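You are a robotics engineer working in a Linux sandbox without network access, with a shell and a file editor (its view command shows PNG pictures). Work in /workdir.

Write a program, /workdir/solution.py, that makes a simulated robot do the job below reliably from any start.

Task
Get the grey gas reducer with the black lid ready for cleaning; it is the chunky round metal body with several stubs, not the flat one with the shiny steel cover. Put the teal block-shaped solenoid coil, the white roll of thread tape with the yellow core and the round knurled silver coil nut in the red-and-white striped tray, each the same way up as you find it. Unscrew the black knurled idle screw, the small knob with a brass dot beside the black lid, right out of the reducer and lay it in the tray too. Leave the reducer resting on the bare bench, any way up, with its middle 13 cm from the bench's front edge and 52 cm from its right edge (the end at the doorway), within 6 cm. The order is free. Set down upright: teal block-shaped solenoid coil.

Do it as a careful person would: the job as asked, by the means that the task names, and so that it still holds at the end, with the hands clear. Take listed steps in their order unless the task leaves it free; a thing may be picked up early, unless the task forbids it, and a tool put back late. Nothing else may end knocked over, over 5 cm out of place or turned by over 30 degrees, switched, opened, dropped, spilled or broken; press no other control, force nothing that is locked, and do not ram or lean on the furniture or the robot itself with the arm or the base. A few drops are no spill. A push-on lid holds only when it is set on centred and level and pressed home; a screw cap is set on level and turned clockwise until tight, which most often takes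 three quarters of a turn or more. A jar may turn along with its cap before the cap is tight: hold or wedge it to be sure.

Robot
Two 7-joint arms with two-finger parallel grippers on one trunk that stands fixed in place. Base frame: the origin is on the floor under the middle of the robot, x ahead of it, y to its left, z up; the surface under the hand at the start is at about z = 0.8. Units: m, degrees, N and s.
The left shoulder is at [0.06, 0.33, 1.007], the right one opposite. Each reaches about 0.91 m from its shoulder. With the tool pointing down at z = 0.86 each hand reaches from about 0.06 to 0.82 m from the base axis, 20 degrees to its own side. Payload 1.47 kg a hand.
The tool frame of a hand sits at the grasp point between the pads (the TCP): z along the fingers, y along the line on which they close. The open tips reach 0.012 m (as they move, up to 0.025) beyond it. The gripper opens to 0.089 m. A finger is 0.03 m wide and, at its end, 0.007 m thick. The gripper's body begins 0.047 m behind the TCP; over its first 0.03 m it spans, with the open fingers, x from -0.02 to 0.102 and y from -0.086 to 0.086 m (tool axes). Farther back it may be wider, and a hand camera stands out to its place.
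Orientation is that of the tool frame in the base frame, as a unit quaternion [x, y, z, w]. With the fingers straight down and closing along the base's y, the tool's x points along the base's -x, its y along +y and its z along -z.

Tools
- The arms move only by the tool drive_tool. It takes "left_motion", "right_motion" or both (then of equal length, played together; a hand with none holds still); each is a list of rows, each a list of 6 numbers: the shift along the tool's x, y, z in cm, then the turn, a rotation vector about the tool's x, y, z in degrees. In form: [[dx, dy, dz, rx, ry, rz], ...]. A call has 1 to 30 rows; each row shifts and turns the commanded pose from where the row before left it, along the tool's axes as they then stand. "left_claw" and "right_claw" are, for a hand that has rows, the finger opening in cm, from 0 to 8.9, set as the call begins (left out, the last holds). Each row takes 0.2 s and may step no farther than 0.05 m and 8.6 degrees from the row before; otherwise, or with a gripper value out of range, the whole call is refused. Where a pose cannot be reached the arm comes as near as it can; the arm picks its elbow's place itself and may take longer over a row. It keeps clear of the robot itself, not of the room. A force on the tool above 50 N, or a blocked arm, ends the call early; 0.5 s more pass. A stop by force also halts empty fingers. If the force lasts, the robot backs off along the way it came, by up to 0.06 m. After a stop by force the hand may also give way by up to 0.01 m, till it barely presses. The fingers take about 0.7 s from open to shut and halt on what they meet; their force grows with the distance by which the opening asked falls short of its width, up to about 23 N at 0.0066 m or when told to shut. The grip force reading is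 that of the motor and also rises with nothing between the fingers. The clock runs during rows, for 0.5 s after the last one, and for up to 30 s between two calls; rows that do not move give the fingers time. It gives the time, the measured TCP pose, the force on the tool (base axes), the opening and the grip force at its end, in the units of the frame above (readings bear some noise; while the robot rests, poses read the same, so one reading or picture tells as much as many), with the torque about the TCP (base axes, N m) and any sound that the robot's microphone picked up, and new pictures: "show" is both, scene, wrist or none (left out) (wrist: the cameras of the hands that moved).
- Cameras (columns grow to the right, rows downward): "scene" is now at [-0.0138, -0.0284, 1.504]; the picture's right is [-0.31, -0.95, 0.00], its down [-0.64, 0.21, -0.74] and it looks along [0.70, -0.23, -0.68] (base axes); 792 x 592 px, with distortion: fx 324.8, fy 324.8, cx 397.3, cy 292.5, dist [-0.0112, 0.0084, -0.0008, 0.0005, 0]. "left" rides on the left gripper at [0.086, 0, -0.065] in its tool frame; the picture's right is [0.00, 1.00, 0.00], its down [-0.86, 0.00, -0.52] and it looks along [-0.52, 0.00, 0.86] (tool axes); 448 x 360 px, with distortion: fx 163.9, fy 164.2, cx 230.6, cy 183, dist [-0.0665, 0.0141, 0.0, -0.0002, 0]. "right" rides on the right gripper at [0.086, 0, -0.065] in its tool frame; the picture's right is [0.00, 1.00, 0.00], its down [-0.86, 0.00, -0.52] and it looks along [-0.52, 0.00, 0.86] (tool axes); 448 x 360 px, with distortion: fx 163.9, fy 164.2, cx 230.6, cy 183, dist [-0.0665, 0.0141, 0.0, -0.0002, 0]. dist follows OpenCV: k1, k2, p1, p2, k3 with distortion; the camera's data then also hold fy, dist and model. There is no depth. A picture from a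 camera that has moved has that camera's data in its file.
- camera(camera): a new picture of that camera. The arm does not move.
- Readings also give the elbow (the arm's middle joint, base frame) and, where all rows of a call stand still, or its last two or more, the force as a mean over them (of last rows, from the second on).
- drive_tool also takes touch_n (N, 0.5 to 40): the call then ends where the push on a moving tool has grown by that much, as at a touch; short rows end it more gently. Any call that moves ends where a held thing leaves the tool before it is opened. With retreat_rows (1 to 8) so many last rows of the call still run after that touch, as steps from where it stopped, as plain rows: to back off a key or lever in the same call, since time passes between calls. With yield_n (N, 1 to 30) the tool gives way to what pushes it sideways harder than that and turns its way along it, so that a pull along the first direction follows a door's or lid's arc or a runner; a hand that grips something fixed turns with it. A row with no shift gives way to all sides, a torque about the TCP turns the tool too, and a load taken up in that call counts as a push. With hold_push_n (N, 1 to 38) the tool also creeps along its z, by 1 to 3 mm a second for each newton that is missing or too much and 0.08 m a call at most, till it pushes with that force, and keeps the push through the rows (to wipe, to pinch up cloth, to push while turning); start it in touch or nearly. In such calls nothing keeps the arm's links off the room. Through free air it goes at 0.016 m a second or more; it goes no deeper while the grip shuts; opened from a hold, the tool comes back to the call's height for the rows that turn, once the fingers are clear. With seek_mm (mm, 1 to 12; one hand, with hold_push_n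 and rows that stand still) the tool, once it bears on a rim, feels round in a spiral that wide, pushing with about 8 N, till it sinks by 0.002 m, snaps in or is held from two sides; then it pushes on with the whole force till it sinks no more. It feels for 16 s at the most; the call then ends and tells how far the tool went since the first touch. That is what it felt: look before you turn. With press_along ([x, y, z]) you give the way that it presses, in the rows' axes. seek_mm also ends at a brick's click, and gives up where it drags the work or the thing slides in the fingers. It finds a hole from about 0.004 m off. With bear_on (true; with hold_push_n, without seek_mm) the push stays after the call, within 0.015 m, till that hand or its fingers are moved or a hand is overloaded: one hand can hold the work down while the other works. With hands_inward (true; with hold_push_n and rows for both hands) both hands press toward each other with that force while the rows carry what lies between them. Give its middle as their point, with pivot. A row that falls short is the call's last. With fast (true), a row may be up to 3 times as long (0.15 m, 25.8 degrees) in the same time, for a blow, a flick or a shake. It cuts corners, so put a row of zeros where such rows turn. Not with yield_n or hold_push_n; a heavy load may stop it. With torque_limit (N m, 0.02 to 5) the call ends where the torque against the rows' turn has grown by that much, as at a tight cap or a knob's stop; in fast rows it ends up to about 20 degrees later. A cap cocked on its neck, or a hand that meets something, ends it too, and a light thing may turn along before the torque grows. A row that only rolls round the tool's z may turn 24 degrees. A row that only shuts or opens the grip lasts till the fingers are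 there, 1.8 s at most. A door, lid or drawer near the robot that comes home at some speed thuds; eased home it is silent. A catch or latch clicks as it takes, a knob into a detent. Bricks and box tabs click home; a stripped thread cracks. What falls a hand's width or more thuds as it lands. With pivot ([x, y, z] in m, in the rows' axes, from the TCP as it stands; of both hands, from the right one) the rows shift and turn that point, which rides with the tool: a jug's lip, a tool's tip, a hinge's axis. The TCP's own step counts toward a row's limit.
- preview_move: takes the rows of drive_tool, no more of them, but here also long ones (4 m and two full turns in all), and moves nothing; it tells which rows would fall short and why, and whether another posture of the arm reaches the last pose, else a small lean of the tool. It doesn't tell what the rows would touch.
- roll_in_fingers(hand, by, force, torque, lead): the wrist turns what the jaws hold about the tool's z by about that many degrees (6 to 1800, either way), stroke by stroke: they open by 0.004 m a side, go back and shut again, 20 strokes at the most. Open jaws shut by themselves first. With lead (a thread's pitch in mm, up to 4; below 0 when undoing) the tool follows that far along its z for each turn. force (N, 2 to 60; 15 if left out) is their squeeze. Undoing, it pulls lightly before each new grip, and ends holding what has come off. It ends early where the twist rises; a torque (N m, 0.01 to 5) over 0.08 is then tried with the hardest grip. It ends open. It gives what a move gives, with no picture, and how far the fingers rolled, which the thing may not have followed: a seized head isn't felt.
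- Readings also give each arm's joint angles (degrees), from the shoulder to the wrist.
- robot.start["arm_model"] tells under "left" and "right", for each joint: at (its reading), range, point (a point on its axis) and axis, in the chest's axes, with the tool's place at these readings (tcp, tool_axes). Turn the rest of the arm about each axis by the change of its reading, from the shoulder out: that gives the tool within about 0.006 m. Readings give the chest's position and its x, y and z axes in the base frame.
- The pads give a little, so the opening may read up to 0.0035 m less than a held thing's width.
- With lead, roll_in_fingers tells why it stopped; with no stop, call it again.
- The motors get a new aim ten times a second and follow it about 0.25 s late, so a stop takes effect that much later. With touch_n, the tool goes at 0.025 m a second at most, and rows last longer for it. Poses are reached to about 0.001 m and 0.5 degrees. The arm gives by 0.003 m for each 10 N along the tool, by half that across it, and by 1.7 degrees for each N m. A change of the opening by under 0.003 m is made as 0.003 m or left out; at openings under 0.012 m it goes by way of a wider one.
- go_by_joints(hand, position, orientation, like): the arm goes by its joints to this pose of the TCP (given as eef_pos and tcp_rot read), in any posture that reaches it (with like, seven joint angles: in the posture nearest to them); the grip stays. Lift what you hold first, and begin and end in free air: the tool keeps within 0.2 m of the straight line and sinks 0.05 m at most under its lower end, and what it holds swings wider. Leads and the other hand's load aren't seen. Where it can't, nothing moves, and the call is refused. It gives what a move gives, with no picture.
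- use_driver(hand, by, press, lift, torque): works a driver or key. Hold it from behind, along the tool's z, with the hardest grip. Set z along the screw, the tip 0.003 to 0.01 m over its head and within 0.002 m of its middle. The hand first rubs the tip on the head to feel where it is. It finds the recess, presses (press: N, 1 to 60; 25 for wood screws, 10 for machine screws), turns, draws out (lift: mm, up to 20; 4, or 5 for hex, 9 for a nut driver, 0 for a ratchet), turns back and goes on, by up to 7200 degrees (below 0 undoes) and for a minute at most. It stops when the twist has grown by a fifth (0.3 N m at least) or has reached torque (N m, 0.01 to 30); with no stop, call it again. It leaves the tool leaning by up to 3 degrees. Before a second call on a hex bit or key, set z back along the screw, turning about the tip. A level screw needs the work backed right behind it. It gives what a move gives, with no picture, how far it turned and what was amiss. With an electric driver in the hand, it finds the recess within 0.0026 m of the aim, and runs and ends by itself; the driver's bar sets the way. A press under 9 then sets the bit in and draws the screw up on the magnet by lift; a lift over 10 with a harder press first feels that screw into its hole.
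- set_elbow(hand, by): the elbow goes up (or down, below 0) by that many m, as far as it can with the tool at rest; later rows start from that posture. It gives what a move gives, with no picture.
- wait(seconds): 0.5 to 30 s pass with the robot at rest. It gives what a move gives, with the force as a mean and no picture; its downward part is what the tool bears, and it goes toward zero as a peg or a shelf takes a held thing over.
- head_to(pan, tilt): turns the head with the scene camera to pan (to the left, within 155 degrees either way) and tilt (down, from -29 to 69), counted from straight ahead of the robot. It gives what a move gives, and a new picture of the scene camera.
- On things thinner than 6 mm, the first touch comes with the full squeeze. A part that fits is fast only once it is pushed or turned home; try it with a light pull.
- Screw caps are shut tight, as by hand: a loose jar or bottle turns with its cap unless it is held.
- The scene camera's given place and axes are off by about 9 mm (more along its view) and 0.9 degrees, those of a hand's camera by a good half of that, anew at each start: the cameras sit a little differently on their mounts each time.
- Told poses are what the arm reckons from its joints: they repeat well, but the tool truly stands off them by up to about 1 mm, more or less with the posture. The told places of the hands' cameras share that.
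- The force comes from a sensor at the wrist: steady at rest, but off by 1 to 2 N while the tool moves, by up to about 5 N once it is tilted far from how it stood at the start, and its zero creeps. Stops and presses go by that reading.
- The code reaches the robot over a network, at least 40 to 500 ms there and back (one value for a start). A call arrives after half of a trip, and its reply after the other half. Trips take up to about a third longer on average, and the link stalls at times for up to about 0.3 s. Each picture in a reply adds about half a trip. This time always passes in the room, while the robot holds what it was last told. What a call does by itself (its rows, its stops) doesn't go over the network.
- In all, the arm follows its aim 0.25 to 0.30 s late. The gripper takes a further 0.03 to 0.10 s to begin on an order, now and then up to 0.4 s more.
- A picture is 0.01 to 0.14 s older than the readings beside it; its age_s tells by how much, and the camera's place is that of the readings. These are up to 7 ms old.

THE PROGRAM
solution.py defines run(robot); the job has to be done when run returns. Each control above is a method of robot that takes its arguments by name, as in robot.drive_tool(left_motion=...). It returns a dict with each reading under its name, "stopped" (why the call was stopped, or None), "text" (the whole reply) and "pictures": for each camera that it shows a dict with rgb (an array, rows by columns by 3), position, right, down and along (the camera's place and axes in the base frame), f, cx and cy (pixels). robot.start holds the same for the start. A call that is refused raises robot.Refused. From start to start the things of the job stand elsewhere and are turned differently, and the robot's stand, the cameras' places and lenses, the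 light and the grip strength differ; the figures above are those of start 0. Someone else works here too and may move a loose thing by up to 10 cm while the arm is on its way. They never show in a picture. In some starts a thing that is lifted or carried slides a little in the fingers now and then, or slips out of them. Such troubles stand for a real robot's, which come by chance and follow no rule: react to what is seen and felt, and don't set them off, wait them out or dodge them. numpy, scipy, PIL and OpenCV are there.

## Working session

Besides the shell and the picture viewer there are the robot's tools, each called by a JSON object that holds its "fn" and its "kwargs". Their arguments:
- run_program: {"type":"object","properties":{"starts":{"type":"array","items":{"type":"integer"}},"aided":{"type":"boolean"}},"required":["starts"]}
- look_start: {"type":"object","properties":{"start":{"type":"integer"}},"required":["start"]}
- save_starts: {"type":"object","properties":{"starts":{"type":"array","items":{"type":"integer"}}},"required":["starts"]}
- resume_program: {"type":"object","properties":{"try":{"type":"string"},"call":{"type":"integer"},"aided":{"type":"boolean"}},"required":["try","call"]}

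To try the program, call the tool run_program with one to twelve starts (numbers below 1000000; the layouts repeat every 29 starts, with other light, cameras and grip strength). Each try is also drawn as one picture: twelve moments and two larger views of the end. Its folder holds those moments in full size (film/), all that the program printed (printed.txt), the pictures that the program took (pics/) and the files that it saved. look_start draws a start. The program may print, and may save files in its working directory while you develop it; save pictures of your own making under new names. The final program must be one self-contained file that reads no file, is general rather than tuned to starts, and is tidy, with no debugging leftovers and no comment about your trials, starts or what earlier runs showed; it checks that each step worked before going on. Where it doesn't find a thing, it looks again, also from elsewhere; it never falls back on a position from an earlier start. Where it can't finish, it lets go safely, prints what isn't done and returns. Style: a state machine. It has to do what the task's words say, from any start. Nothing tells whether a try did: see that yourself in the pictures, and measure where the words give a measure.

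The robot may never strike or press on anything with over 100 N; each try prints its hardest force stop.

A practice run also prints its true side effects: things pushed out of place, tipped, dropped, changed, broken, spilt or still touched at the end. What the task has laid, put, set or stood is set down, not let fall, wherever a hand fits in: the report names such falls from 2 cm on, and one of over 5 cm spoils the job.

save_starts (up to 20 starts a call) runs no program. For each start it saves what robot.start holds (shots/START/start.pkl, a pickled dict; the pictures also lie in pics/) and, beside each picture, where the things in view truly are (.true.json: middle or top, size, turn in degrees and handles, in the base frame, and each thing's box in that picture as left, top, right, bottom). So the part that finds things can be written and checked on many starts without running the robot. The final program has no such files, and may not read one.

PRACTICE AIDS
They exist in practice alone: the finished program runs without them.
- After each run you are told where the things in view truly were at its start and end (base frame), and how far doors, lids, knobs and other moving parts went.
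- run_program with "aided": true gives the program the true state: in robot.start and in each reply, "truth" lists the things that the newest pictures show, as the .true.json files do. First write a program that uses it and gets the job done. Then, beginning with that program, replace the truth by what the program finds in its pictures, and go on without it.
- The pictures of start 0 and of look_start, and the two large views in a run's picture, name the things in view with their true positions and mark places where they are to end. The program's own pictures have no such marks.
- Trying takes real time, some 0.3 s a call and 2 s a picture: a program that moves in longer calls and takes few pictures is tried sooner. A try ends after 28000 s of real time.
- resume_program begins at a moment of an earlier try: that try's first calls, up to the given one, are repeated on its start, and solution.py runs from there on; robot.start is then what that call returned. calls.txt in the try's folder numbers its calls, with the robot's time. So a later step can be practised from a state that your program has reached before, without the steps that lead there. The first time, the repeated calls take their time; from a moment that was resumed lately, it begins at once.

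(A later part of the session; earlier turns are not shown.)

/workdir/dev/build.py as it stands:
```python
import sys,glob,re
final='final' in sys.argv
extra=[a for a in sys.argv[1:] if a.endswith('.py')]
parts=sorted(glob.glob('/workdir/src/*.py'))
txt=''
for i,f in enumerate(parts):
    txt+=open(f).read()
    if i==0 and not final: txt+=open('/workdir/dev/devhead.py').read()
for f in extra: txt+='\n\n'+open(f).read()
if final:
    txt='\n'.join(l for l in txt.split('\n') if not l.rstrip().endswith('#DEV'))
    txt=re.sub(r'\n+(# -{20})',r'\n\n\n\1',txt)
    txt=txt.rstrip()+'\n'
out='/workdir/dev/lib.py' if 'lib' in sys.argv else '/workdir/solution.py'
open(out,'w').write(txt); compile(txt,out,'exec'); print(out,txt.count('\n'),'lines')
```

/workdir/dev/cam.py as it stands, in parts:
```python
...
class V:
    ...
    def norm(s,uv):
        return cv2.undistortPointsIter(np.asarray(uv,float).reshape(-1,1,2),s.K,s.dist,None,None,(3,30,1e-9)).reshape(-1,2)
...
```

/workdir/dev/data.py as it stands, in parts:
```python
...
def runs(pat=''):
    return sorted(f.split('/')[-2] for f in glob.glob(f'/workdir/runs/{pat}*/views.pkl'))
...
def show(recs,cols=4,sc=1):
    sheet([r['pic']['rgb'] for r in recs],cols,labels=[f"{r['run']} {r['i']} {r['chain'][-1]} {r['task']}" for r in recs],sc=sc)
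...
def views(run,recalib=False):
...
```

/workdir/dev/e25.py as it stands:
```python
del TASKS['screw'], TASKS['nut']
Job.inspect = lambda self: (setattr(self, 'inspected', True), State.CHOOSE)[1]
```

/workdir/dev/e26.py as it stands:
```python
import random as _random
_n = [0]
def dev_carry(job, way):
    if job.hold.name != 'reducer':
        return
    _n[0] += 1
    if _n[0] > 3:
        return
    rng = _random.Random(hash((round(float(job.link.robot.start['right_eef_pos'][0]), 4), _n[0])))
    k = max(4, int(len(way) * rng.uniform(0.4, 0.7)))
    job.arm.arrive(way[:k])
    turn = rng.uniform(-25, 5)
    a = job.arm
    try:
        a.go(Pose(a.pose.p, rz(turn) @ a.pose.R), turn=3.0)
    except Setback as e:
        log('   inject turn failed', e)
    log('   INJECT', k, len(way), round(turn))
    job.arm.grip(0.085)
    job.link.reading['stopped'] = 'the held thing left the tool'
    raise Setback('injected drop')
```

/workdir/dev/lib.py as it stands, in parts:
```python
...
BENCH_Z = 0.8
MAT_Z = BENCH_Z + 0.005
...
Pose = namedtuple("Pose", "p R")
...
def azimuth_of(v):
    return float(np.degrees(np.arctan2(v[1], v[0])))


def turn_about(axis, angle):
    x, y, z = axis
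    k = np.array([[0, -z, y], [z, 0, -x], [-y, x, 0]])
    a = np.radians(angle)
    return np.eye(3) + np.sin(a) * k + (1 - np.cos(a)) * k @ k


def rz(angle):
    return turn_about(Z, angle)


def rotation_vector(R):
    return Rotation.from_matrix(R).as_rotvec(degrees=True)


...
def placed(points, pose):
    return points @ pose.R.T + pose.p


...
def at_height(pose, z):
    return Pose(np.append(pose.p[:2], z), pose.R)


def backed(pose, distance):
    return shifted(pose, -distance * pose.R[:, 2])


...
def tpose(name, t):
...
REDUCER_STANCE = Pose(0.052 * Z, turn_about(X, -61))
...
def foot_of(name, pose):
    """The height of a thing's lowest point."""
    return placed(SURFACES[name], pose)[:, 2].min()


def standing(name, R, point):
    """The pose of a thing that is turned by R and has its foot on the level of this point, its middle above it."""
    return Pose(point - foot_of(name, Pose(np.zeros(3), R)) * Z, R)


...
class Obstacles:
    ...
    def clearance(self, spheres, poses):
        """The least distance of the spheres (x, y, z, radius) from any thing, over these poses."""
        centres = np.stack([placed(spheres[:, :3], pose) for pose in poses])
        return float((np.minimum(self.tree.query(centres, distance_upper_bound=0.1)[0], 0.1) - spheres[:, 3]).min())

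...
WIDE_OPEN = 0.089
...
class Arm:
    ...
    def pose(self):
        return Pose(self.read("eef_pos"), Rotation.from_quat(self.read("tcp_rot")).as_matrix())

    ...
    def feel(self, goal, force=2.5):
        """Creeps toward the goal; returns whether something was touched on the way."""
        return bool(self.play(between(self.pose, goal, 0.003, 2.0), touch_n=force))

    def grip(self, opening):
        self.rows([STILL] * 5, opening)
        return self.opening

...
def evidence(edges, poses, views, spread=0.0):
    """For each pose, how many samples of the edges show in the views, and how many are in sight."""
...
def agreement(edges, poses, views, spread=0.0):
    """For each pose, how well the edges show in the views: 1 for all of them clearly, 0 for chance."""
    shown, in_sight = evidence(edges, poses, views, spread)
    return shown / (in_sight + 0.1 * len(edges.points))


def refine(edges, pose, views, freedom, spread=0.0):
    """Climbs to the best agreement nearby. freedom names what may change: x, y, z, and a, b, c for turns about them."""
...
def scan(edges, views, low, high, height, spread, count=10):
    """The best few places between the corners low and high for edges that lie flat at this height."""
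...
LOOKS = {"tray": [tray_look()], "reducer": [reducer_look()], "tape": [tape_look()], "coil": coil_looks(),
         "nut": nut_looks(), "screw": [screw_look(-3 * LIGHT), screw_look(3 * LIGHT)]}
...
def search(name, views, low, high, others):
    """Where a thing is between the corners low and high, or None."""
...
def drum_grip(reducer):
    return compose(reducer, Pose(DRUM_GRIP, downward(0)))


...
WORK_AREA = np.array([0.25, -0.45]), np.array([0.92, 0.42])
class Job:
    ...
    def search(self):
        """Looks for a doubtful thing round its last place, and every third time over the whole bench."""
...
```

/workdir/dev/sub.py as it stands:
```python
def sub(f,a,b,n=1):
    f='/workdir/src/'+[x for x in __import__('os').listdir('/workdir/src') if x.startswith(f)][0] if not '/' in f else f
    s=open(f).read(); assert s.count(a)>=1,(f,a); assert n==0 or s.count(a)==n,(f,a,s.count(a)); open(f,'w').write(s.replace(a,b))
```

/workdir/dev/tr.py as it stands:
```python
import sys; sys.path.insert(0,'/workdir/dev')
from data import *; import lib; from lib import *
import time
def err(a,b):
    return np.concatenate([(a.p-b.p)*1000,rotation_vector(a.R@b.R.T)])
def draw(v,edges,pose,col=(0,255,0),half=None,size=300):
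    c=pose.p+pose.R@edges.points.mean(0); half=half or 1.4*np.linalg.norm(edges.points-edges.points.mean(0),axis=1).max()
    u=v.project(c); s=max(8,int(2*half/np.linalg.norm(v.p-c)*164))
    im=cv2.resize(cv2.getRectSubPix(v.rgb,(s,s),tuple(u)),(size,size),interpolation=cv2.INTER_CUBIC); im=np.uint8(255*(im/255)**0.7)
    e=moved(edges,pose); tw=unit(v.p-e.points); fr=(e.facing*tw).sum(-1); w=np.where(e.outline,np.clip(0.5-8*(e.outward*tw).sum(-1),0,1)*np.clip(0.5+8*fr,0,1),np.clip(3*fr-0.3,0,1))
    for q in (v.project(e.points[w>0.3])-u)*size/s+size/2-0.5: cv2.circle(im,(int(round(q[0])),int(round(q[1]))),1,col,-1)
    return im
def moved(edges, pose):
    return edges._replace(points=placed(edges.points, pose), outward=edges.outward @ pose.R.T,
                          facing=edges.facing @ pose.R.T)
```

```bash
cd /workdir && python3 - <<'E'
import sys
sys.path.insert(0,'dev')
from sub import sub
sub('35','for roll in (0, -4, 4)]  # one pin may stand on the mat','for roll in range(-12, 13, 4)]  # a pin may stand on the mat')
sub('50','''arm.feel(at_height(arm.pose, BENCH_Z + drum_grip(REDUCER_STANCE).p[2]), 6.0)''','''arm.feel(at_height(arm.pose, BENCH_Z + 0.002 + drum_grip(REDUCER_STANCE).p[2]), 16.0)''')
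E
python3 dev/build.py lib >/dev/null; cat > dev/t36.py <<'E'
from tr import *
from multiprocessing import Pool
import itertools
lib.log=lambda *a:None
NOTE=[]
def seen(name,best,notes,n):
    NOTE[:]=[best,notes]
lib.dev_seen=seen
def one(run):
    recs=views(run); out=[]
    groups=[list(g) for k,g in itertools.groupby(recs,key=lambda r:(tuple(r['chain']),r['task']))]
    for g in groups:
        ch=g[0]['chain']
        if 'reducer' not in g[-1]['truth']: continue
        if 'overview' in ch: g=g[:8]; area=WORK_AREA
        elif 'look_at_reducer' in ch and 'search' in ch: g=g[:3]; c=np.array(g[-1]['truth']['reducer']['centre'][:2]); area=c-.2,c+.2
        else: continue
        T=lib.tpose('reducer',g[-1]['truth']['reducer']); t=time.process_time()
        p=search('reducer',[r['v'] for r in g],*area,{})
        riv=max([q[1] for q in NOTE[1] if np.linalg.norm(q[3].p-T.p)>0.012],default=0)
        out.append('%d:%s r%.2f %.0fs'%(len(g),'MISS' if p is None else '%.0f'%(1000*np.linalg.norm(p.p-T.p)),riv,time.process_time()-t))
    return run+' '+' | '.join(out)
if __name__=='__main__':
    with Pool(3) as P:
        for l in P.imap(one,runs('036')+runs('035')+runs('027')): print(l,flush=True)
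E
cd dev && time python3 t36.py
```

```text
036_start100 8:2 r0.35 8s | 3:1 r0.31 3s | 3:1 r0.55 4s | 3:1 r0.35 3s
036_start26 8:2 r0.38 9s | 3:1 r0.38 3s | 3:264 r0.53 5s | 3:2 r0.35 3s
036_start27 8:1 r0.42 9s | 3:1 r0.40 3s | 3:1 r0.54 3s | 8:1 r0.38 8s | 3:1 r0.54 3s | 8:2 r0.39 8s | 3:1 r0.53 4s
036_start28 8:1 r0.36 8s | 3:2 r0.56 3s | 3:2 r0.54 3s | 3:2 r0.49 4s
036_start34 8:1 r0.38 10s | 3:2 r0.49 3s | 3:1 r0.54 3s | 3:1 r0.42 3s
035_start100 8:2 r0.36 7s | 3:1 r0.39 3s
035_start107 8:3 r0.36 8s
035_start26 8:2 r0.38 8s
035_start30 8:2 r0.41 7s
035_start31 8:2 r0.40 8s
035_start33 8:2 r0.34 7s
035_start34 8:1 r0.40 8s
035_start36 8:1 r0.35 7s
027_start26 8:2 r0.37 8s | 3:1 r0.37 2s | 3:2 r0.56 4s | 3:1 r0.51 4s | 3:1 r0.34 3s
027_start27 8:1 r0.39 8s | 3:1 r0.54 4s | 3:1 r0.44 3s | 3:1 r0.36 3s
027_start28 8:1 r0.34 8s | 3:2 r0.42 3s | 3:2 r0.47 3s | 3:1 r0.40 3s
027_start39 8:3 r0.39 8s | 3:1 r0.35 3s | 3:1 r0.54 4s | 3:1 r0.48 3s
real	2m24.360s
user	4m26.521s
sys	0m5.004s
```

```bash
cd /workdir && cat > dev/t37.py <<'E'
from t36 import *
recs=views('036_start26')
groups=[list(g) for k,g in itertools.groupby(recs,key=lambda r:(tuple(r['chain']),r['task']))]
gs=[g for g in groups if 'look_at_reducer' in g[0]['chain'] and 'search' in g[0]['chain']]
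g=gs[1]; print([len(x) for x in gs],[round(r['time']) for r in g])
show(g,3,1.3)
T=lib.tpose('reducer',g[-1]['truth']['reducer']); c=T.p[:2]; print(g[-1]['truth']['reducer'])
for vs in ([r['v'] for r in g[:3]],[r['v'] for r in g[3:6]]):
  if not vs: continue
  p=search('reducer',vs,c-.2,c+.2,{})
  for q in sorted(NOTE[1],key=lambda q:-q[2])[:5]: print(q[0],round(q[1],2),round(q[2]),q[3].p.round(3),round(azimuth_of(q[3].R[:,0])))
  look=LOOKS['reducer'][0]
  res=[]
  for roll in range(-15,16,5):
    S=Pose(T.p,rz(azimuth_of(T.R[:,0]))@turn_about(Y,roll)@REDUCER_STANCE.R)
    p,s=refine(look.edges,S,vs,'xyzabc',0.003); p,s=refine(look.edges,p,vs,'xyzabc'); res.append((s,p))
  s,p=max(res,key=lambda r:r[0]); print('true',s,evidence(look.edges,[p],vs),rotation_vector((rz(-azimuth_of(p.R[:,0]))@p.R)@REDUCER_STANCE.R.T).round(1))
  plug=placed(look.mark,p); print(plug)
  for att in look.attitudes:
        h=placed(look.mark,standing('reducer',att,0.803*Z))[2]
        pk=scan(look.blob,vs,T.p[:2]-.2,T.p[:2]+.2,h,look.spread,60)
        d=[np.linalg.norm(q[:2]-plug[:2]) for q in pk]
        print(round(h,3),len(pk),int(np.argmin(d)),round(min(d),4))
E
cd dev && python3 t37.py; grep -E "saw reducer|missed" ../runs/036_start26/log.txt | cut -c1-140
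```

```text
[3, 3, 3] [278, 281, 283]
{'name': 'black-lidded gas reducer', 'centre': [0.559, 0.096, 0.854], 'size': [0.171, 0.127, 0.188], 'yaw': 136.0, 'tilt': 63, 'foot_top_z': [0.755, 0.953]}
True 0.42 23 [ 0.53  -0.089  0.859] -178
True 0.53 20 [ 0.514 -0.162  0.89 ] 107
True 0.53 20 [ 0.517 -0.163  0.896] 108
True 0.53 19 [ 0.518 -0.166  0.901] 107
True 0.53 19 [ 0.467 -0.175  0.892] 83
true 0.6294643301864385 (array([157.65534848]), array([239.45954301])) [-2.2 -0.2 -0. ]
[0.51328438 0.15284495 0.91755556]
0.936 60 4 0.0128
0.93 60 7 0.0092
0.925 60 2 0.0071
0.919 60 1 0.0012
0.916 60 0 0.0013
0.913 60 0 0.0035
0.909 60 0 0.0048
  19.9    saw reducer 8 views 0.65/273 err [ 0.1  1.1 -1.3] yaw 0.7 tilt 61/61 rival 0.37/84 at [0.705 0.186 0.861]
 188.6    saw reducer 3 views 0.64/120 err [-1.   0.9 -0.5] yaw 0.5 tilt 61/61 
 190.3    saw reducer 1 views 0.50/34 err [ 0.9  1.  -0.5] yaw -1.2 tilt 61/61 
 190.3    saw reducer 4 views 0.63/153 err [-0.3  1.  -0.2] yaw 0.2 tilt 61/61 
 225.8    saw reducer 3 views 0.66/162 err [ 0.   1.2 -0.6] yaw 0.6 tilt 62/62 rival 0.35/45 at [0.665 0.097 0.874]
 235.0    saw reducer 3 views 0.70/159 err [ 0.3  0.6 -0.8] yaw 0.6 tilt 62/62 
 236.8    saw reducer 1 views 0.55/37 err [ 2.9  0.5 -0.8] yaw -1.7 tilt 62/62 
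 236.8    saw reducer 4 views 0.68/195 err [ 0.7  1.  -0.3] yaw 0.5 tilt 62/62 
 283.2    saw reducer 3 views 0.63/158 err [ 0.1  1.4 -0.7] yaw 0.6 tilt 64/63 rival 0.33/42 at [0.484 0.223 0.856]
 293.1    saw reducer 3 views 0.69/154 err [ 0.8  1.  -0.7] yaw 0.2 tilt 64/63 
 296.2    saw reducer 1 views 0.71/48 err [ 3.2  0.2 -0.7] yaw -1.2 tilt 64/63 
 296.2    saw reducer 4 views 0.71/200 err [ 0.3  1.  -0.5] yaw 0.0 tilt 63/63 
 339.6    saw reducer 3 views 0.61/147 err [ 0.9  1.2 -0.2] yaw 1.0 tilt 61/61 rival 0.34/19 at [ 0.493 -0.071  0.855]
 349.6    saw reducer 3 views 0.67/146 err [ 0.3  0.6 -0.3] yaw 0.8 tilt 61/61 
 351.2    saw reducer 1 views 0.72/49 err [ 1.1 -0.1 -0.3] yaw -0.2 tilt 61/61 
 351.2    saw reducer 4 views 0.70/194 err [ 0.6  0.4 -0.3] yaw 0.6 tilt 61/61 
 382.6    saw reducer 1 views 0.50/34 err [1.4 2.  0.3] yaw -1.7 tilt 61/61 
```

View /workdir/dev/m.png

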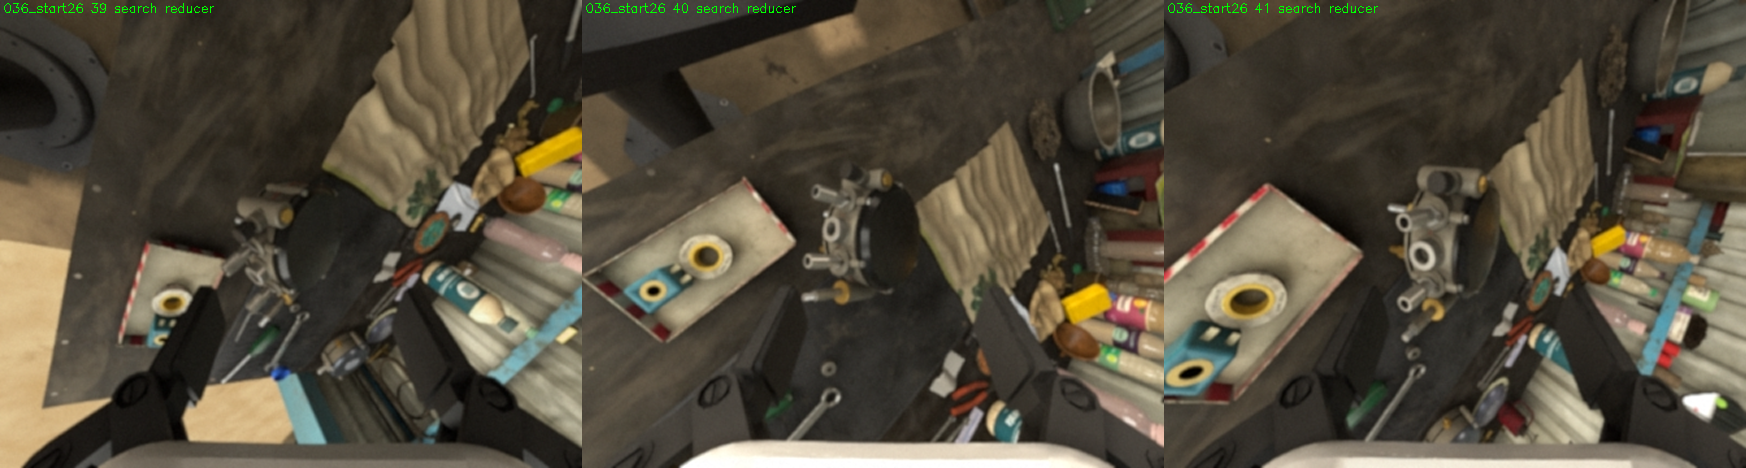

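```bash
cd /workdir && cp dev/lib.py dev/lib_old.py && python3 - <<'E'
import sys
sys.path.insert(0,'dev')
from sub import sub
sub('30','''def agreement(edges, poses, views, spread=0.0):
    """For each pose, how well the edges show in the views: 1 for all of them clearly, 0 for chance."""
    shown, in_sight = evidence(edges, poses, views, spread)
    return shown / (in_sight + 0.1 * len(edges.points))
''','''def agreement(edges, poses, views, spread=0.0, doubt=0.1):
    """For each pose, how well the edges show in the views: 1 for all of them clearly, 0 for chance. Doubt marks down
    the poses of which little is in sight."""
    shown, in_sight = evidence(edges, poses, views, spread)
    return shown / (in_sight + doubt * len(edges.points))
''')
sub('35','scores = agreement(look.edges, poses, views, look.spread)','scores = agreement(look.edges, poses, views, look.spread, doubt=0.7)')
sub('35','''        if (score > look.least and shown > most and -0.008 < foot_of(name, pose) - BENCH_Z < 0.03
                and solids.clearance(np.zeros((1, 4)), [pose]) > 0.009):
''','''        if (score > look.least and shown > max(most, 0.1 * min(len(views), 3) * len(look.edges.points))
                and -0.008 < foot_of(name, pose) - BENCH_Z < 0.03
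                and solids.clearance(np.zeros((1, 4)), [pose]) > 0.009):
''')
E
python3 dev/build.py lib >/dev/null; nproc; cat > dev/t38.py <<'E'
from tr import *
import lib_old
from multiprocessing import Pool
import itertools
for L in (lib,lib_old):
    L.log=lambda *a:None; L.dev_seen=lambda *a:None
def tp(name,t):
    return lib.tpose(name,t)
def one(run):
    try: recs=views(run)
    except Exception as e: return run+' '+repr(e)
    out=[]
    groups=[list(g) for k,g in itertools.groupby(recs,key=lambda r:(tuple(r['chain']),r['task']))]
    for gi,g in enumerate(groups):
        ch=g[0]['chain']
        if 'survey' in ch and gi==0: g=g[:8]; names=['tray','reducer','tape','coil','nut']; area=WORK_AREA
        elif 'search' in ch and 'overview' not in ch:
            names=[g[0]['task']]; g=g[:3 if 'look_at_reducer' in ch else 4]; area=None
            if 'look_at_reducer' in ch: names=['reducer']
        else: continue
        truth=g[-1]['truth']
        for n in names:
            if n not in truth or len(g)<2: continue
            T=tp(n,truth[n]); A=area or (T.p[:2]-.2,T.p[:2]+.2)
            others={k:tp(k,truth[k]) for k in ('tray','reducer','tape','coil','nut') if k!=n and k in truth and (area is None or names.index(k)<names.index(n))}
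            e=[]
            for L in (lib,):
                p=L.search(n,[r['v'] for r in g],*A,others)
                e.append(None if p is None else round(1000*np.linalg.norm((p.p-T.p)[:2])))
            if e[0] is None or e[0]>(12 if n in('screw','coil') else 5):
                p=lib_old.search(n,[r['v'] for r in g],*A,others)
                out.append('%s@%d/%d:%s old %s'%(n,g[-1]['time'],len(g),e[0],None if p is None else round(1000*np.linalg.norm((p.p-T.p)[:2]))))
            else: out.append('.')
    return run+' '+' '.join(out)
if __name__=='__main__':
    with Pool(int(sys.argv[1])) as P:
        for l in P.imap(one,sum((runs(a) for a in sys.argv[2:]),[])): print(l,flush=True)
E
cd dev && time timeout 560 python3 t38.py 3 036 025 027 026
```

```text
2
036_start100 . . . . . . . . .
036_start26 . . . . . . . . . .
036_start27 . . . . . . . . .
036_start28 . . . . . . . .
036_start34 . . . . . . . .
025_start29 . . . . .
025_start30 . . . . . . .
025_start31 . . . . . . . .
025_start32 . . . . .
025_start33 . . . . . . . .
025_start34 . . . . . .
025_start35 . . . . .
025_start36 . . . . . . .
025_start37 . . . . . .
025_start38 . . . . .
027_start26 . . . . . . . . . . .
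027_start27 . . . . . . . .
027_start28 . . . . . . . . . .
027_start39 . . . . . . . .
026_start18 . . . . . . . .
026_start30 . . . . . . . . .
026_start34 . . . . . . . . . .
026_start35 . . . . . . . . .
real	5m34.649s
user	10m53.624s
sys	0m9.518s
```

```bash
cd /workdir && python3 dev/build.py dev/e25.py dev/e26.py && cd dev && (nohup python3 t38.py 1 024 023 022 021 > t38.out 2>&1 &) ; sleep 1; echo ok
```

```text
/workdir/solution.py 1676 lines
ok
```

{"fn": "run_program", "kwargs": {"starts": [100,26,27,34], "aided": true}}

```text
start 100: the program ran to its end; ended at 325 s after 140 calls; force stops 0; side effects: none; picture: runs/037_start100/film.png
truly, at the start (base frame, m): teal solenoid coil middle [0.645, -0.052, 0.825], turned -125.0 degrees; striped card tray top [0.46, -0.12, 0.802], turned -90.0 degrees; thread tape spool middle [0.625, 0.119, 0.813], turned -147.0 degrees; knurled coil nut middle [0.705, -0.11, 0.811], turned -90.0 degrees; black-lidded gas reducer middle [0.783, 0.032, 0.857], turned 168.0 degrees; bench front strip top [0.46, 0.23, 0.8], turned -90.0 degrees; striped card tray middle [0.46, -0.12, 0.81], turned -90.0 degrees; black knurled idle screw middle [0.707, 0.019, 0.912], turned 168.0 degrees; hex key middle [0.625, -0.181, 0.807], turned -88.0 degrees
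truly, at the end (base frame, m): teal solenoid coil middle [0.462, -0.173, 0.824], turned -180.0 degrees; striped card tray top [0.46, -0.12, 0.802], turned -90.0 degrees; thread tape spool middle [0.461, -0.119, 0.812], turned -13.0 degrees; knurled coil nut middle [0.705, -0.11, 0.811], turned -90.0 degrees; black-lidded gas reducer middle [0.463, 0.124, 0.852], turned -177.0 degrees; bench front strip top [0.46, 0.23, 0.8], turned -90.0 degrees; cotton waste wad middle [0.672, 0.708, 0.82]
truly, parts that move: pliers jaw turns from 0 (shut) to 32 (open) degrees: 0 at the start, 0 to 0 on the way, 0 at the end

start 26: the program ran to its end; ended at 346 s after 148 calls; force stops 0; side effects: none; picture: runs/037_start26/film.png
truly, at the start (base frame, m): teal solenoid coil middle [0.645, -0.002, 0.825], turned -125.0 degrees; striped card tray top [0.46, -0.07, 0.802], turned -90.0 degrees; thread tape spool middle [0.626, 0.142, 0.813], turned 171.0 degrees; knurled coil nut middle [0.705, -0.06, 0.811], turned -90.0 degrees; black-lidded gas reducer middle [0.783, 0.082, 0.857], turned 168.0 degrees; bench front strip top [0.46, 0.28, 0.8], turned -90.0 degrees; striped card tray middle [0.46, -0.07, 0.81], turned -90.0 degrees; hex key middle [0.625, -0.131, 0.807], turned -88.0 degrees
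truly, at the end (base frame, m): teal solenoid coil middle [0.463, -0.119, 0.824], turned 180.0 degrees; striped card tray top [0.46, -0.07, 0.802], turned -90.0 degrees; thread tape spool middle [0.463, -0.069, 0.812], turned -58.0 degrees; knurled coil nut middle [0.705, -0.06, 0.811], turned -90.0 degrees; black-lidded gas reducer middle [0.479, 0.167, 0.852], turned 174.0 degrees; bench front strip top [0.46, 0.28, 0.8], turned -90.0 degrees; cotton waste wad middle [0.672, 0.758, 0.82]
truly, parts that move: pliers jaw turns from 0 (shut) to 32 (open) degrees: 0 at the start, 0 to 0 on the way, 0 at the end

start 27: the program ran to its end; ended at 350 s after 142 calls; force stops 0; side effects: none; picture: runs/037_start27/film.png
truly, at the start (base frame, m): teal solenoid coil middle [0.595, -0.052, 0.825], turned -125.0 degrees; striped card tray top [0.41, -0.12, 0.802], turned -90.0 degrees; thread tape spool middle [0.569, 0.125, 0.813], turned 106.0 degrees; knurled coil nut middle [0.655, -0.11, 0.811], turned -90.0 degrees; black-lidded gas reducer middle [0.733, 0.032, 0.857], turned 168.0 degrees; bench front strip top [0.41, 0.23, 0.8], turned -90.0 degrees; black knurled idle screw middle [0.657, 0.019, 0.912], turned 168.0 degrees; striped card tray middle [0.41, -0.12, 0.81], turned -90.0 degrees; hex key middle [0.575, -0.181, 0.807], turned -88.0 degrees
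truly, at the end (base frame, m): teal solenoid coil middle [0.411, -0.169, 0.824], turned 180.0 degrees; striped card tray top [0.41, -0.12, 0.802], turned -90.0 degrees; thread tape spool middle [0.413, -0.119, 0.812], turned 98.0 degrees; knurled coil nut middle [0.655, -0.11, 0.811], turned -90.0 degrees; black-lidded gas reducer middle [0.411, 0.121, 0.852], turned -177.0 degrees; bench front strip top [0.41, 0.23, 0.8], turned -90.0 degrees; cotton waste wad middle [0.622, 0.708, 0.82]
truly, parts that move: pliers jaw turns from 0 (shut) to 32 (open) degrees: 0 at the start, 0 to 0 on the way, 0 at the end

start 34: the program ran to its end; ended at 395 s after 149 calls; force stops 0; side effects: none; picture: runs/037_start34/film.png
truly, at the start (base frame, m): teal solenoid coil middle [0.595, -0.102, 0.825], turned -125.0 degrees; striped card tray top [0.41, -0.17, 0.802], turned -90.0 degrees; thread tape spool middle [0.571, 0.049, 0.813], turned -84.0 degrees; knurled coil nut middle [0.655, -0.16, 0.811], turned -90.0 degrees; black-lidded gas reducer middle [0.733, -0.018, 0.857], turned 168.0 degrees; bench front strip top [0.41, 0.18, 0.8], turned -90.0 degrees; striped card tray middle [0.41, -0.17, 0.81], turned -90.0 degrees; black knurled idle screw middle [0.657, -0.031, 0.912], turned 168.0 degrees; hex key middle [0.575, -0.231, 0.807], turned -88.0 degrees; green screwdriver middle [0.612, -0.316, 0.817], turned -107.0 degrees
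truly, at the end (base frame, m): teal solenoid coil middle [0.413, -0.22, 0.824], turned 180.0 degrees; striped card tray top [0.41, -0.17, 0.802], turned -90.0 degrees; thread tape spool middle [0.411, -0.169, 0.812], turned -54.0 degrees; knurled coil nut middle [0.655, -0.16, 0.811], turned -90.0 degrees; black-lidded gas reducer middle [0.411, 0.069, 0.852], turned -177.0 degrees; bench front strip top [0.41, 0.18, 0.8], turned -90.0 degrees; cotton waste wad middle [0.622, 0.658, 0.82]
truly, parts that move: pliers jaw turns from 0 (shut) to 32 (open) degrees: 0 at the start, 0 to 0 on the way, 0 at the end
```

```bash
cd /workdir && for r in runs/037_start*; do echo "== $r"; awk '/GRIP_REDUCER/{p=1} p' $r/log.txt | grep -E ' sunk| down|SETBACK|INJECT|inject|~ reducer|missed' | sed 's/  */ /g' | cut -c1-100 | grep -v "SETBACK injected"| head -17; done | cut -c1-100; cat dev/t38.out
```

```text
== runs/037_start100
 134.7 ~ reducer [0.783, 0.032, 0.857] 168.0 61 -> [0.633, 0.076, 0.872] 175.0 60
 136.3 INJECT 18 33 -6
 142.2 ~ reducer [0.634, 0.07, 0.866] 169.0 54 -> [0.633, 0.069, 0.857] 168.0 61
 142.2 sunk 10.1 [-7.2 -7.9 1.3]
 145.1 SETBACK the right hand fell short of its aim
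 181.5 ~ reducer [0.633, 0.068, 0.857] 168.0 61 -> [0.598, 0.079, 0.871] 171.0 60
 186.5 INJECT 8 20 -24
 192.3 ~ reducer [0.599, 0.071, 0.865] 147.0 55 -> [0.597, 0.069, 0.857] 147.0 61
 192.3 sunk 9.8 [-10.6 -10.3 3.2]
 244.0 ~ reducer [0.592, 0.069, 0.856] 148.0 62 -> [0.513, 0.101, 0.872] 169.0 60
 245.0 INJECT 21 31 2
 250.8 ~ reducer [0.513, 0.097, 0.866] 172.0 50 -> [0.512, 0.095, 0.853] 171.0 60
 250.8 sunk 4.8 [-4.6 -8.5 -0.4]
 306.4 ~ reducer [0.514, 0.092, 0.852] 170.0 61 -> [0.462, 0.122, 0.871] -178.0 61
 309.0 ~ reducer [0.462, 0.122, 0.871] -178.0 61 -> [0.463, 0.124, 0.853] -177.0 61
 309.0 down True [ 0.3 0.3 -0.2] [ -2.6 -0.4 -12.5] 0.0748
 312.9 sunk 1.2 [-2.9 -1.6 -3.2]
== runs/037_start26
 134.2 ~ reducer [0.783, 0.082, 0.857] 168.0 61 -> [0.602, 0.131, 0.869] 176.0 60
 136.0 INJECT 21 33 -7
 142.0 ~ reducer [0.602, 0.128, 0.863] 169.0 56 -> [0.6, 0.126, 0.857] 169.0 61
 142.0 sunk 9.8 [-3.4 -6.1 1.6]
 180.1 ~ reducer [0.596, 0.124, 0.856] 170.0 62 -> [0.585, 0.127, 0.872] 171.0 61
 184.0 INJECT 7 18 -22
 190.2 ~ reducer [0.585, 0.12, 0.867] 150.0 53 -> [0.584, 0.117, 0.856] 149.0 62
 190.2 sunk 7.4 [-3.2 -4.5 -4.6]
 192.2 ~ reducer [0.584, 0.117, 0.856] 149.0 62 -> [0.577, 0.105, 0.854] 144.0 63
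 239.1 ~ reducer [0.578, 0.105, 0.854] 145.0 63 -> [0.549, 0.129, 0.868] 150.0 51
 243.1 ~ reducer [0.549, 0.129, 0.868] 150.0 51 -> [0.545, 0.134, 0.867] 136.0 53
 243.1 INJECT 14 34 -23
 245.8 ~ reducer [0.545, 0.134, 0.867] 136.0 53 -> [0.541, 0.13, 0.862] 136.0 57
 250.3 ~ reducer [0.54, 0.13, 0.861] 136.0 58 -> [0.543, 0.128, 0.854] 138.0 63
 250.3 sunk 9.3 [-4. -2.1 0.6]
 300.4 ~ reducer [0.544, 0.128, 0.854] 138.0 63 -> [0.497, 0.166, 0.868] 163.0 48
 302.9 ~ reducer [0.497, 0.166, 0.868] 163.0 48 -> [0.472, 0.181, 0.868] 175.0 49
== runs/037_start27
 132.7 ~ reducer [0.733, 0.032, 0.857] 168.0 61 -> [0.561, 0.078, 0.869] 176.0 60
 134.9 INJECT 20 33 -9
 141.0 ~ reducer [0.562, 0.073, 0.864] 166.0 56 -> [0.56, 0.071, 0.857] 166.0 61
 141.0 sunk 8.6 [-2.7 -6.7 2.6]
 193.8 ~ reducer [0.556, 0.07, 0.856] 168.0 62 -> [0.523, 0.082, 0.875] 171.0 61
 197.4 INJECT 9 19 -13
 199.3 ~ reducer [0.525, 0.08, 0.876] 158.0 61 -> [0.524, 0.077, 0.869] 158.0 52
 203.8 ~ reducer [0.523, 0.076, 0.868] 157.0 53 -> [0.522, 0.073, 0.856] 157.0 62
 203.8 sunk 7.3 [-1.4 -7.5 0.2]
 206.8 ~ reducer [0.522, 0.073, 0.856] 157.0 62 -> [0.522, 0.065, 0.854] 154.0 63
 260.4 ~ reducer [0.524, 0.065, 0.854] 155.0 63 -> [0.492, 0.081, 0.873] 162.0 61
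 263.3 INJECT 12 27 -13
 265.3 ~ reducer [0.492, 0.08, 0.874] 149.0 62 -> [0.49, 0.077, 0.867] 150.0 49
 269.9 ~ reducer [0.489, 0.075, 0.865] 149.0 51 -> [0.484, 0.072, 0.857] 148.0 58
 269.9 sunk 8.4 [-0.2 -4.2 -5.7]
 272.9 ~ reducer [0.484, 0.072, 0.857] 148.0 58 -> [0.472, 0.052, 0.852] 148.0 61
 324.2 ~ reducer [0.473, 0.051, 0.853] 148.0 61 -> [0.415, 0.114, 0.871] 180.0 60
== runs/037_start34
 141.9 ~ reducer [0.734, -0.018, 0.858] 169.0 61 -> [0.56, 0.031, 0.873] 176.0 60
 143.9 INJECT 20 33 -7
 145.8 ~ reducer [0.562, 0.031, 0.874] 169.0 60 -> [0.562, 0.028, 0.868] 168.0 52
 150.2 ~ reducer [0.561, 0.026, 0.867] 168.0 54 -> [0.56, 0.024, 0.857] 168.0 61
 150.2 sunk 8.9 [-3.4 -5.5 2.1]
 153.2 SETBACK the right hand fell short of its aim
 219.9 ~ reducer [0.558, 0.023, 0.856] 170.0 62 -> [0.49, 0.047, 0.874] 176.0 61
 221.5 INJECT 12 19 4
 223.4 ~ reducer [0.489, 0.047, 0.874] -180.0 61 -> [0.49, 0.043, 0.868] -179.0 49
 227.7 ~ reducer [0.49, 0.042, 0.866] -179.0 50 -> [0.489, 0.039, 0.854] 180.0 60
 227.7 sunk 5.3 [ 0.3 -4.8 -1.4]
 295.9 ~ reducer [0.494, 0.036, 0.852] 179.0 61 -> [0.493, 0.036, 0.873] 178.0 60
 297.2 INJECT 6 14 2
 299.1 ~ reducer [0.493, 0.037, 0.872] -180.0 61 -> [0.492, 0.033, 0.867] -180.0 49
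 303.4 ~ reducer [0.492, 0.032, 0.865] -180.0 51 -> [0.493, 0.028, 0.853] -179.0 61
 303.4 sunk 4.6 [ 0. -5.1 -3.4]
 375.1 ~ reducer [0.493, 0.024, 0.852] -180.0 61 -> [0.409, 0.071, 0.873] -178.0 61
024_start20 . . . . . . . .
024_start21 . . . . . . . . . nut@337/4:None old None
024_start22 . . . . . . . coil@186/4:None old None . . .
024_start23 . . . . . . . . nut@261/4:None old None
024_start24 . . . . . . . .
024_start25 . . . . . . . . .
023_start19 . . . . . . coil@158/4:None old None nut@261/4:None old None . nut@848/4:227 old 227
023_start20 . . . . . . . . . . .
023_start21 . . . . . . . . . . .
```

```bash
cd /workdir && grep -B3 "fell short" runs/037_start100/log.txt | cut -c1-260 | head; python3 - <<'E'
import sys
sys.path.insert(0,'dev')
from sub import sub
sub('50','''            arm.grip(WIDE_OPEN)  # if it has tipped in the grip, it now lies on the lower finger and sinks with it
            arm.feel(at_height(arm.pose, BENCH_Z + 0.002 + drum_grip(REDUCER_STANCE).p[2]), 16.0)
''','''            arm.grip(WIDE_OPEN)
            sink = arm.pose.p[2] - MAT_Z - drum_grip(REDUCER_STANCE).p[2]
            if sink > 0.002:  # it has tipped in the grip and lies on the lower finger, which lets it down
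                arm.feel(at_height(backed(arm.pose, sink), arm.pose.p[2] - sink), 16.0)
''')
E
sed -n '/def let_go/,/def approach_screw/p' src/50_job.py; python3 dev/build.py dev/e25.py dev/e26.py; cat dev/t38.out | tail -n +10
```

```text
left_joint angles: [-31.6, -5.3, -3.2, 101.5, -0.3, 83.8, 0.3]
left_elbow: [0.08, 0.346, 1.3041]
right_
 145.1 SETBACK the right hand fell short of its aim
    def let_go(self):
        """Opens the fingers and takes them away from the thing, which is to be looked at before it counts."""
        arm, hold = self.arm, self.hold
        self.hold = None
        self.known[hold.name] = compose(arm.pose, inverted(hold.tool))
        self.doubtful.add(hold.name)
        if hold.name == "reducer":
            arm.grip(WIDE_OPEN)
            sink = arm.pose.p[2] - MAT_Z - drum_grip(REDUCER_STANCE).p[2]
            if sink > 0.002:  # it has tipped in the grip and lies on the lower finger, which lets it down
                arm.feel(at_height(backed(arm.pose, sink), arm.pose.p[2] - sink), 16.0)
            log('   sunk', (1000 * (arm.pose.p[2] - BENCH_Z - drum_grip(REDUCER_STANCE).p[2])).round(1), arm.force)  #DEV
            arm.go(backed(arm.pose, 0.10), step=0.015)
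        else:
            arm.grip(hold.width + RELEASE_PLAY)
            arm.go(shifted(arm.pose, HOVER * Z), step=0.015)

    def approach_screw(self):
/workdir/solution.py 1678 lines
```

{"fn": "run_program", "kwargs": {"starts": [100,26,28,39], "aided": true}}

```text
start 100: the program ran to its end; ended at 319 s after 137 calls; force stops 0; side effects: none; picture: runs/038_start100/film.png
truly, at the start (base frame, m): teal solenoid coil middle [0.645, -0.052, 0.825], turned -125.0 degrees; striped card tray top [0.46, -0.12, 0.802], turned -90.0 degrees; thread tape spool middle [0.625, 0.119, 0.813], turned -147.0 degrees; knurled coil nut middle [0.705, -0.11, 0.811], turned -90.0 degrees; black-lidded gas reducer middle [0.783, 0.032, 0.857], turned 168.0 degrees; bench front strip top [0.46, 0.23, 0.8], turned -90.0 degrees; striped card tray middle [0.46, -0.12, 0.81], turned -90.0 degrees; black knurled idle screw middle [0.707, 0.019, 0.912], turned 168.0 degrees; hex key middle [0.625, -0.181, 0.807], turned -88.0 degrees
truly, at the end (base frame, m): teal solenoid coil middle [0.462, -0.172, 0.824], turned 180.0 degrees; striped card tray top [0.46, -0.12, 0.802], turned -90.0 degrees; thread tape spool middle [0.462, -0.119, 0.812], turned -15.0 degrees; knurled coil nut middle [0.705, -0.11, 0.811], turned -90.0 degrees; black-lidded gas reducer middle [0.463, 0.124, 0.852], turned -178.0 degrees; bench front strip top [0.46, 0.23, 0.8], turned -90.0 degrees; cotton waste wad middle [0.672, 0.708, 0.82]
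truly, parts that move: pliers jaw turns from 0 (shut) to 32 (open) degrees: 0 at the start, 0 to 0 on the way, 0 at the end

start 26: the program ran to its end; ended at 371 s after 165 calls; force stops 0; side effects: none; picture: runs/038_start26/film.png
truly, at the start (base frame, m): teal solenoid coil middle [0.645, -0.002, 0.825], turned -125.0 degrees; striped card tray top [0.46, -0.07, 0.802], turned -90.0 degrees; thread tape spool middle [0.626, 0.142, 0.813], turned 171.0 degrees; knurled coil nut middle [0.705, -0.06, 0.811], turned -90.0 degrees; black-lidded gas reducer middle [0.783, 0.082, 0.857], turned 168.0 degrees; bench front strip top [0.46, 0.28, 0.8], turned -90.0 degrees; striped card tray middle [0.46, -0.07, 0.81], turned -90.0 degrees; hex key middle [0.625, -0.131, 0.807], turned -88.0 degrees
truly, at the end (base frame, m): teal solenoid coil middle [0.463, -0.119, 0.824], turned 180.0 degrees; striped card tray top [0.46, -0.07, 0.802], turned -90.0 degrees; thread tape spool middle [0.462, -0.069, 0.812], turned -161.0 degrees; knurled coil nut middle [0.705, -0.06, 0.811], turned -90.0 degrees; black-lidded gas reducer middle [0.477, 0.163, 0.852], turned 176.0 degrees; bench front strip top [0.46, 0.28, 0.8], turned -90.0 degrees; cotton waste wad middle [0.672, 0.758, 0.82]
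truly, parts that move: pliers jaw turns from 0 (shut) to 32 (open) degrees: 0 at the start, 0 to 0 on the way, 0 at the end

start 28: the program ran to its end; ended at 324 s after 125 calls; force stops 0; side effects: none; picture: runs/038_start28/film.png
truly, at the start (base frame, m): teal solenoid coil middle [0.595, -0.052, 0.825], turned -125.0 degrees; striped card tray top [0.41, -0.12, 0.802], turned -90.0 degrees; thread tape spool middle [0.582, 0.117, 0.813], turned -180.0 degrees; knurled coil nut middle [0.655, -0.11, 0.811], turned -90.0 degrees; black-lidded gas reducer middle [0.733, 0.032, 0.857], turned 168.0 degrees; bench front strip top [0.41, 0.23, 0.8], turned -90.0 degrees; striped card tray middle [0.41, -0.12, 0.81], turned -90.0 degrees; black knurled idle screw middle [0.657, 0.019, 0.912], turned 168.0 degrees; hex key middle [0.575, -0.181, 0.807], turned -88.0 degrees
truly, at the end (base frame, m): teal solenoid coil middle [0.412, -0.166, 0.824], turned 180.0 degrees; striped card tray top [0.41, -0.12, 0.802], turned -90.0 degrees; thread tape spool middle [0.412, -0.118, 0.812], turned -165.0 degrees; knurled coil nut middle [0.655, -0.11, 0.811], turned -90.0 degrees; black-lidded gas reducer middle [0.438, 0.086, 0.852], turned 152.0 degrees; bench front strip top [0.41, 0.23, 0.8], turned -90.0 degrees; cotton waste wad middle [0.622, 0.708, 0.82]
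truly, parts that move: pliers jaw turns from 0 (shut) to 32 (open) degrees: 0 at the start, 0 to 0 on the way, 0 at the end

start 39: the program ran to its end; ended at 281 s after 132 calls; force stops 0; side effects: none; picture: runs/038_start39/film.png
truly, at the start (base frame, m): teal solenoid coil middle [0.645, -0.002, 0.825], turned -125.0 degrees; striped card tray top [0.46, -0.07, 0.802], turned -90.0 degrees; thread tape spool middle [0.623, 0.074, 0.813], turned -2.0 degrees; knurled coil nut middle [0.705, -0.06, 0.811], turned -90.0 degrees; black-lidded gas reducer middle [0.783, 0.082, 0.857], turned 168.0 degrees; bench front strip top [0.46, 0.28, 0.8], turned -90.0 degrees; striped card tray middle [0.46, -0.07, 0.81], turned -90.0 degrees; black knurled idle screw middle [0.707, 0.069, 0.912], turned 168.0 degrees; hex key middle [0.625, -0.131, 0.807], turned -88.0 degrees; green screwdriver middle [0.662, -0.216, 0.817], turned -107.0 degrees
truly, at the end (base frame, m): teal solenoid coil middle [0.462, -0.12, 0.824], turned 180.0 degrees; striped card tray top [0.46, -0.07, 0.802], turned -90.0 degrees; thread tape spool middle [0.461, -0.069, 0.812], turned 21.0 degrees; knurled coil nut middle [0.705, -0.06, 0.811], turned -90.0 degrees; black-lidded gas reducer middle [0.46, 0.171, 0.852], turned -177.0 degrees; bench front strip top [0.46, 0.28, 0.8], turned -90.0 degrees; cotton waste wad middle [0.672, 0.758, 0.82]
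truly, parts that move: pliers jaw turns from 0 (shut) to 32 (open) degrees: 0 at the start, 0 to 0 on the way, 0 at the end
```

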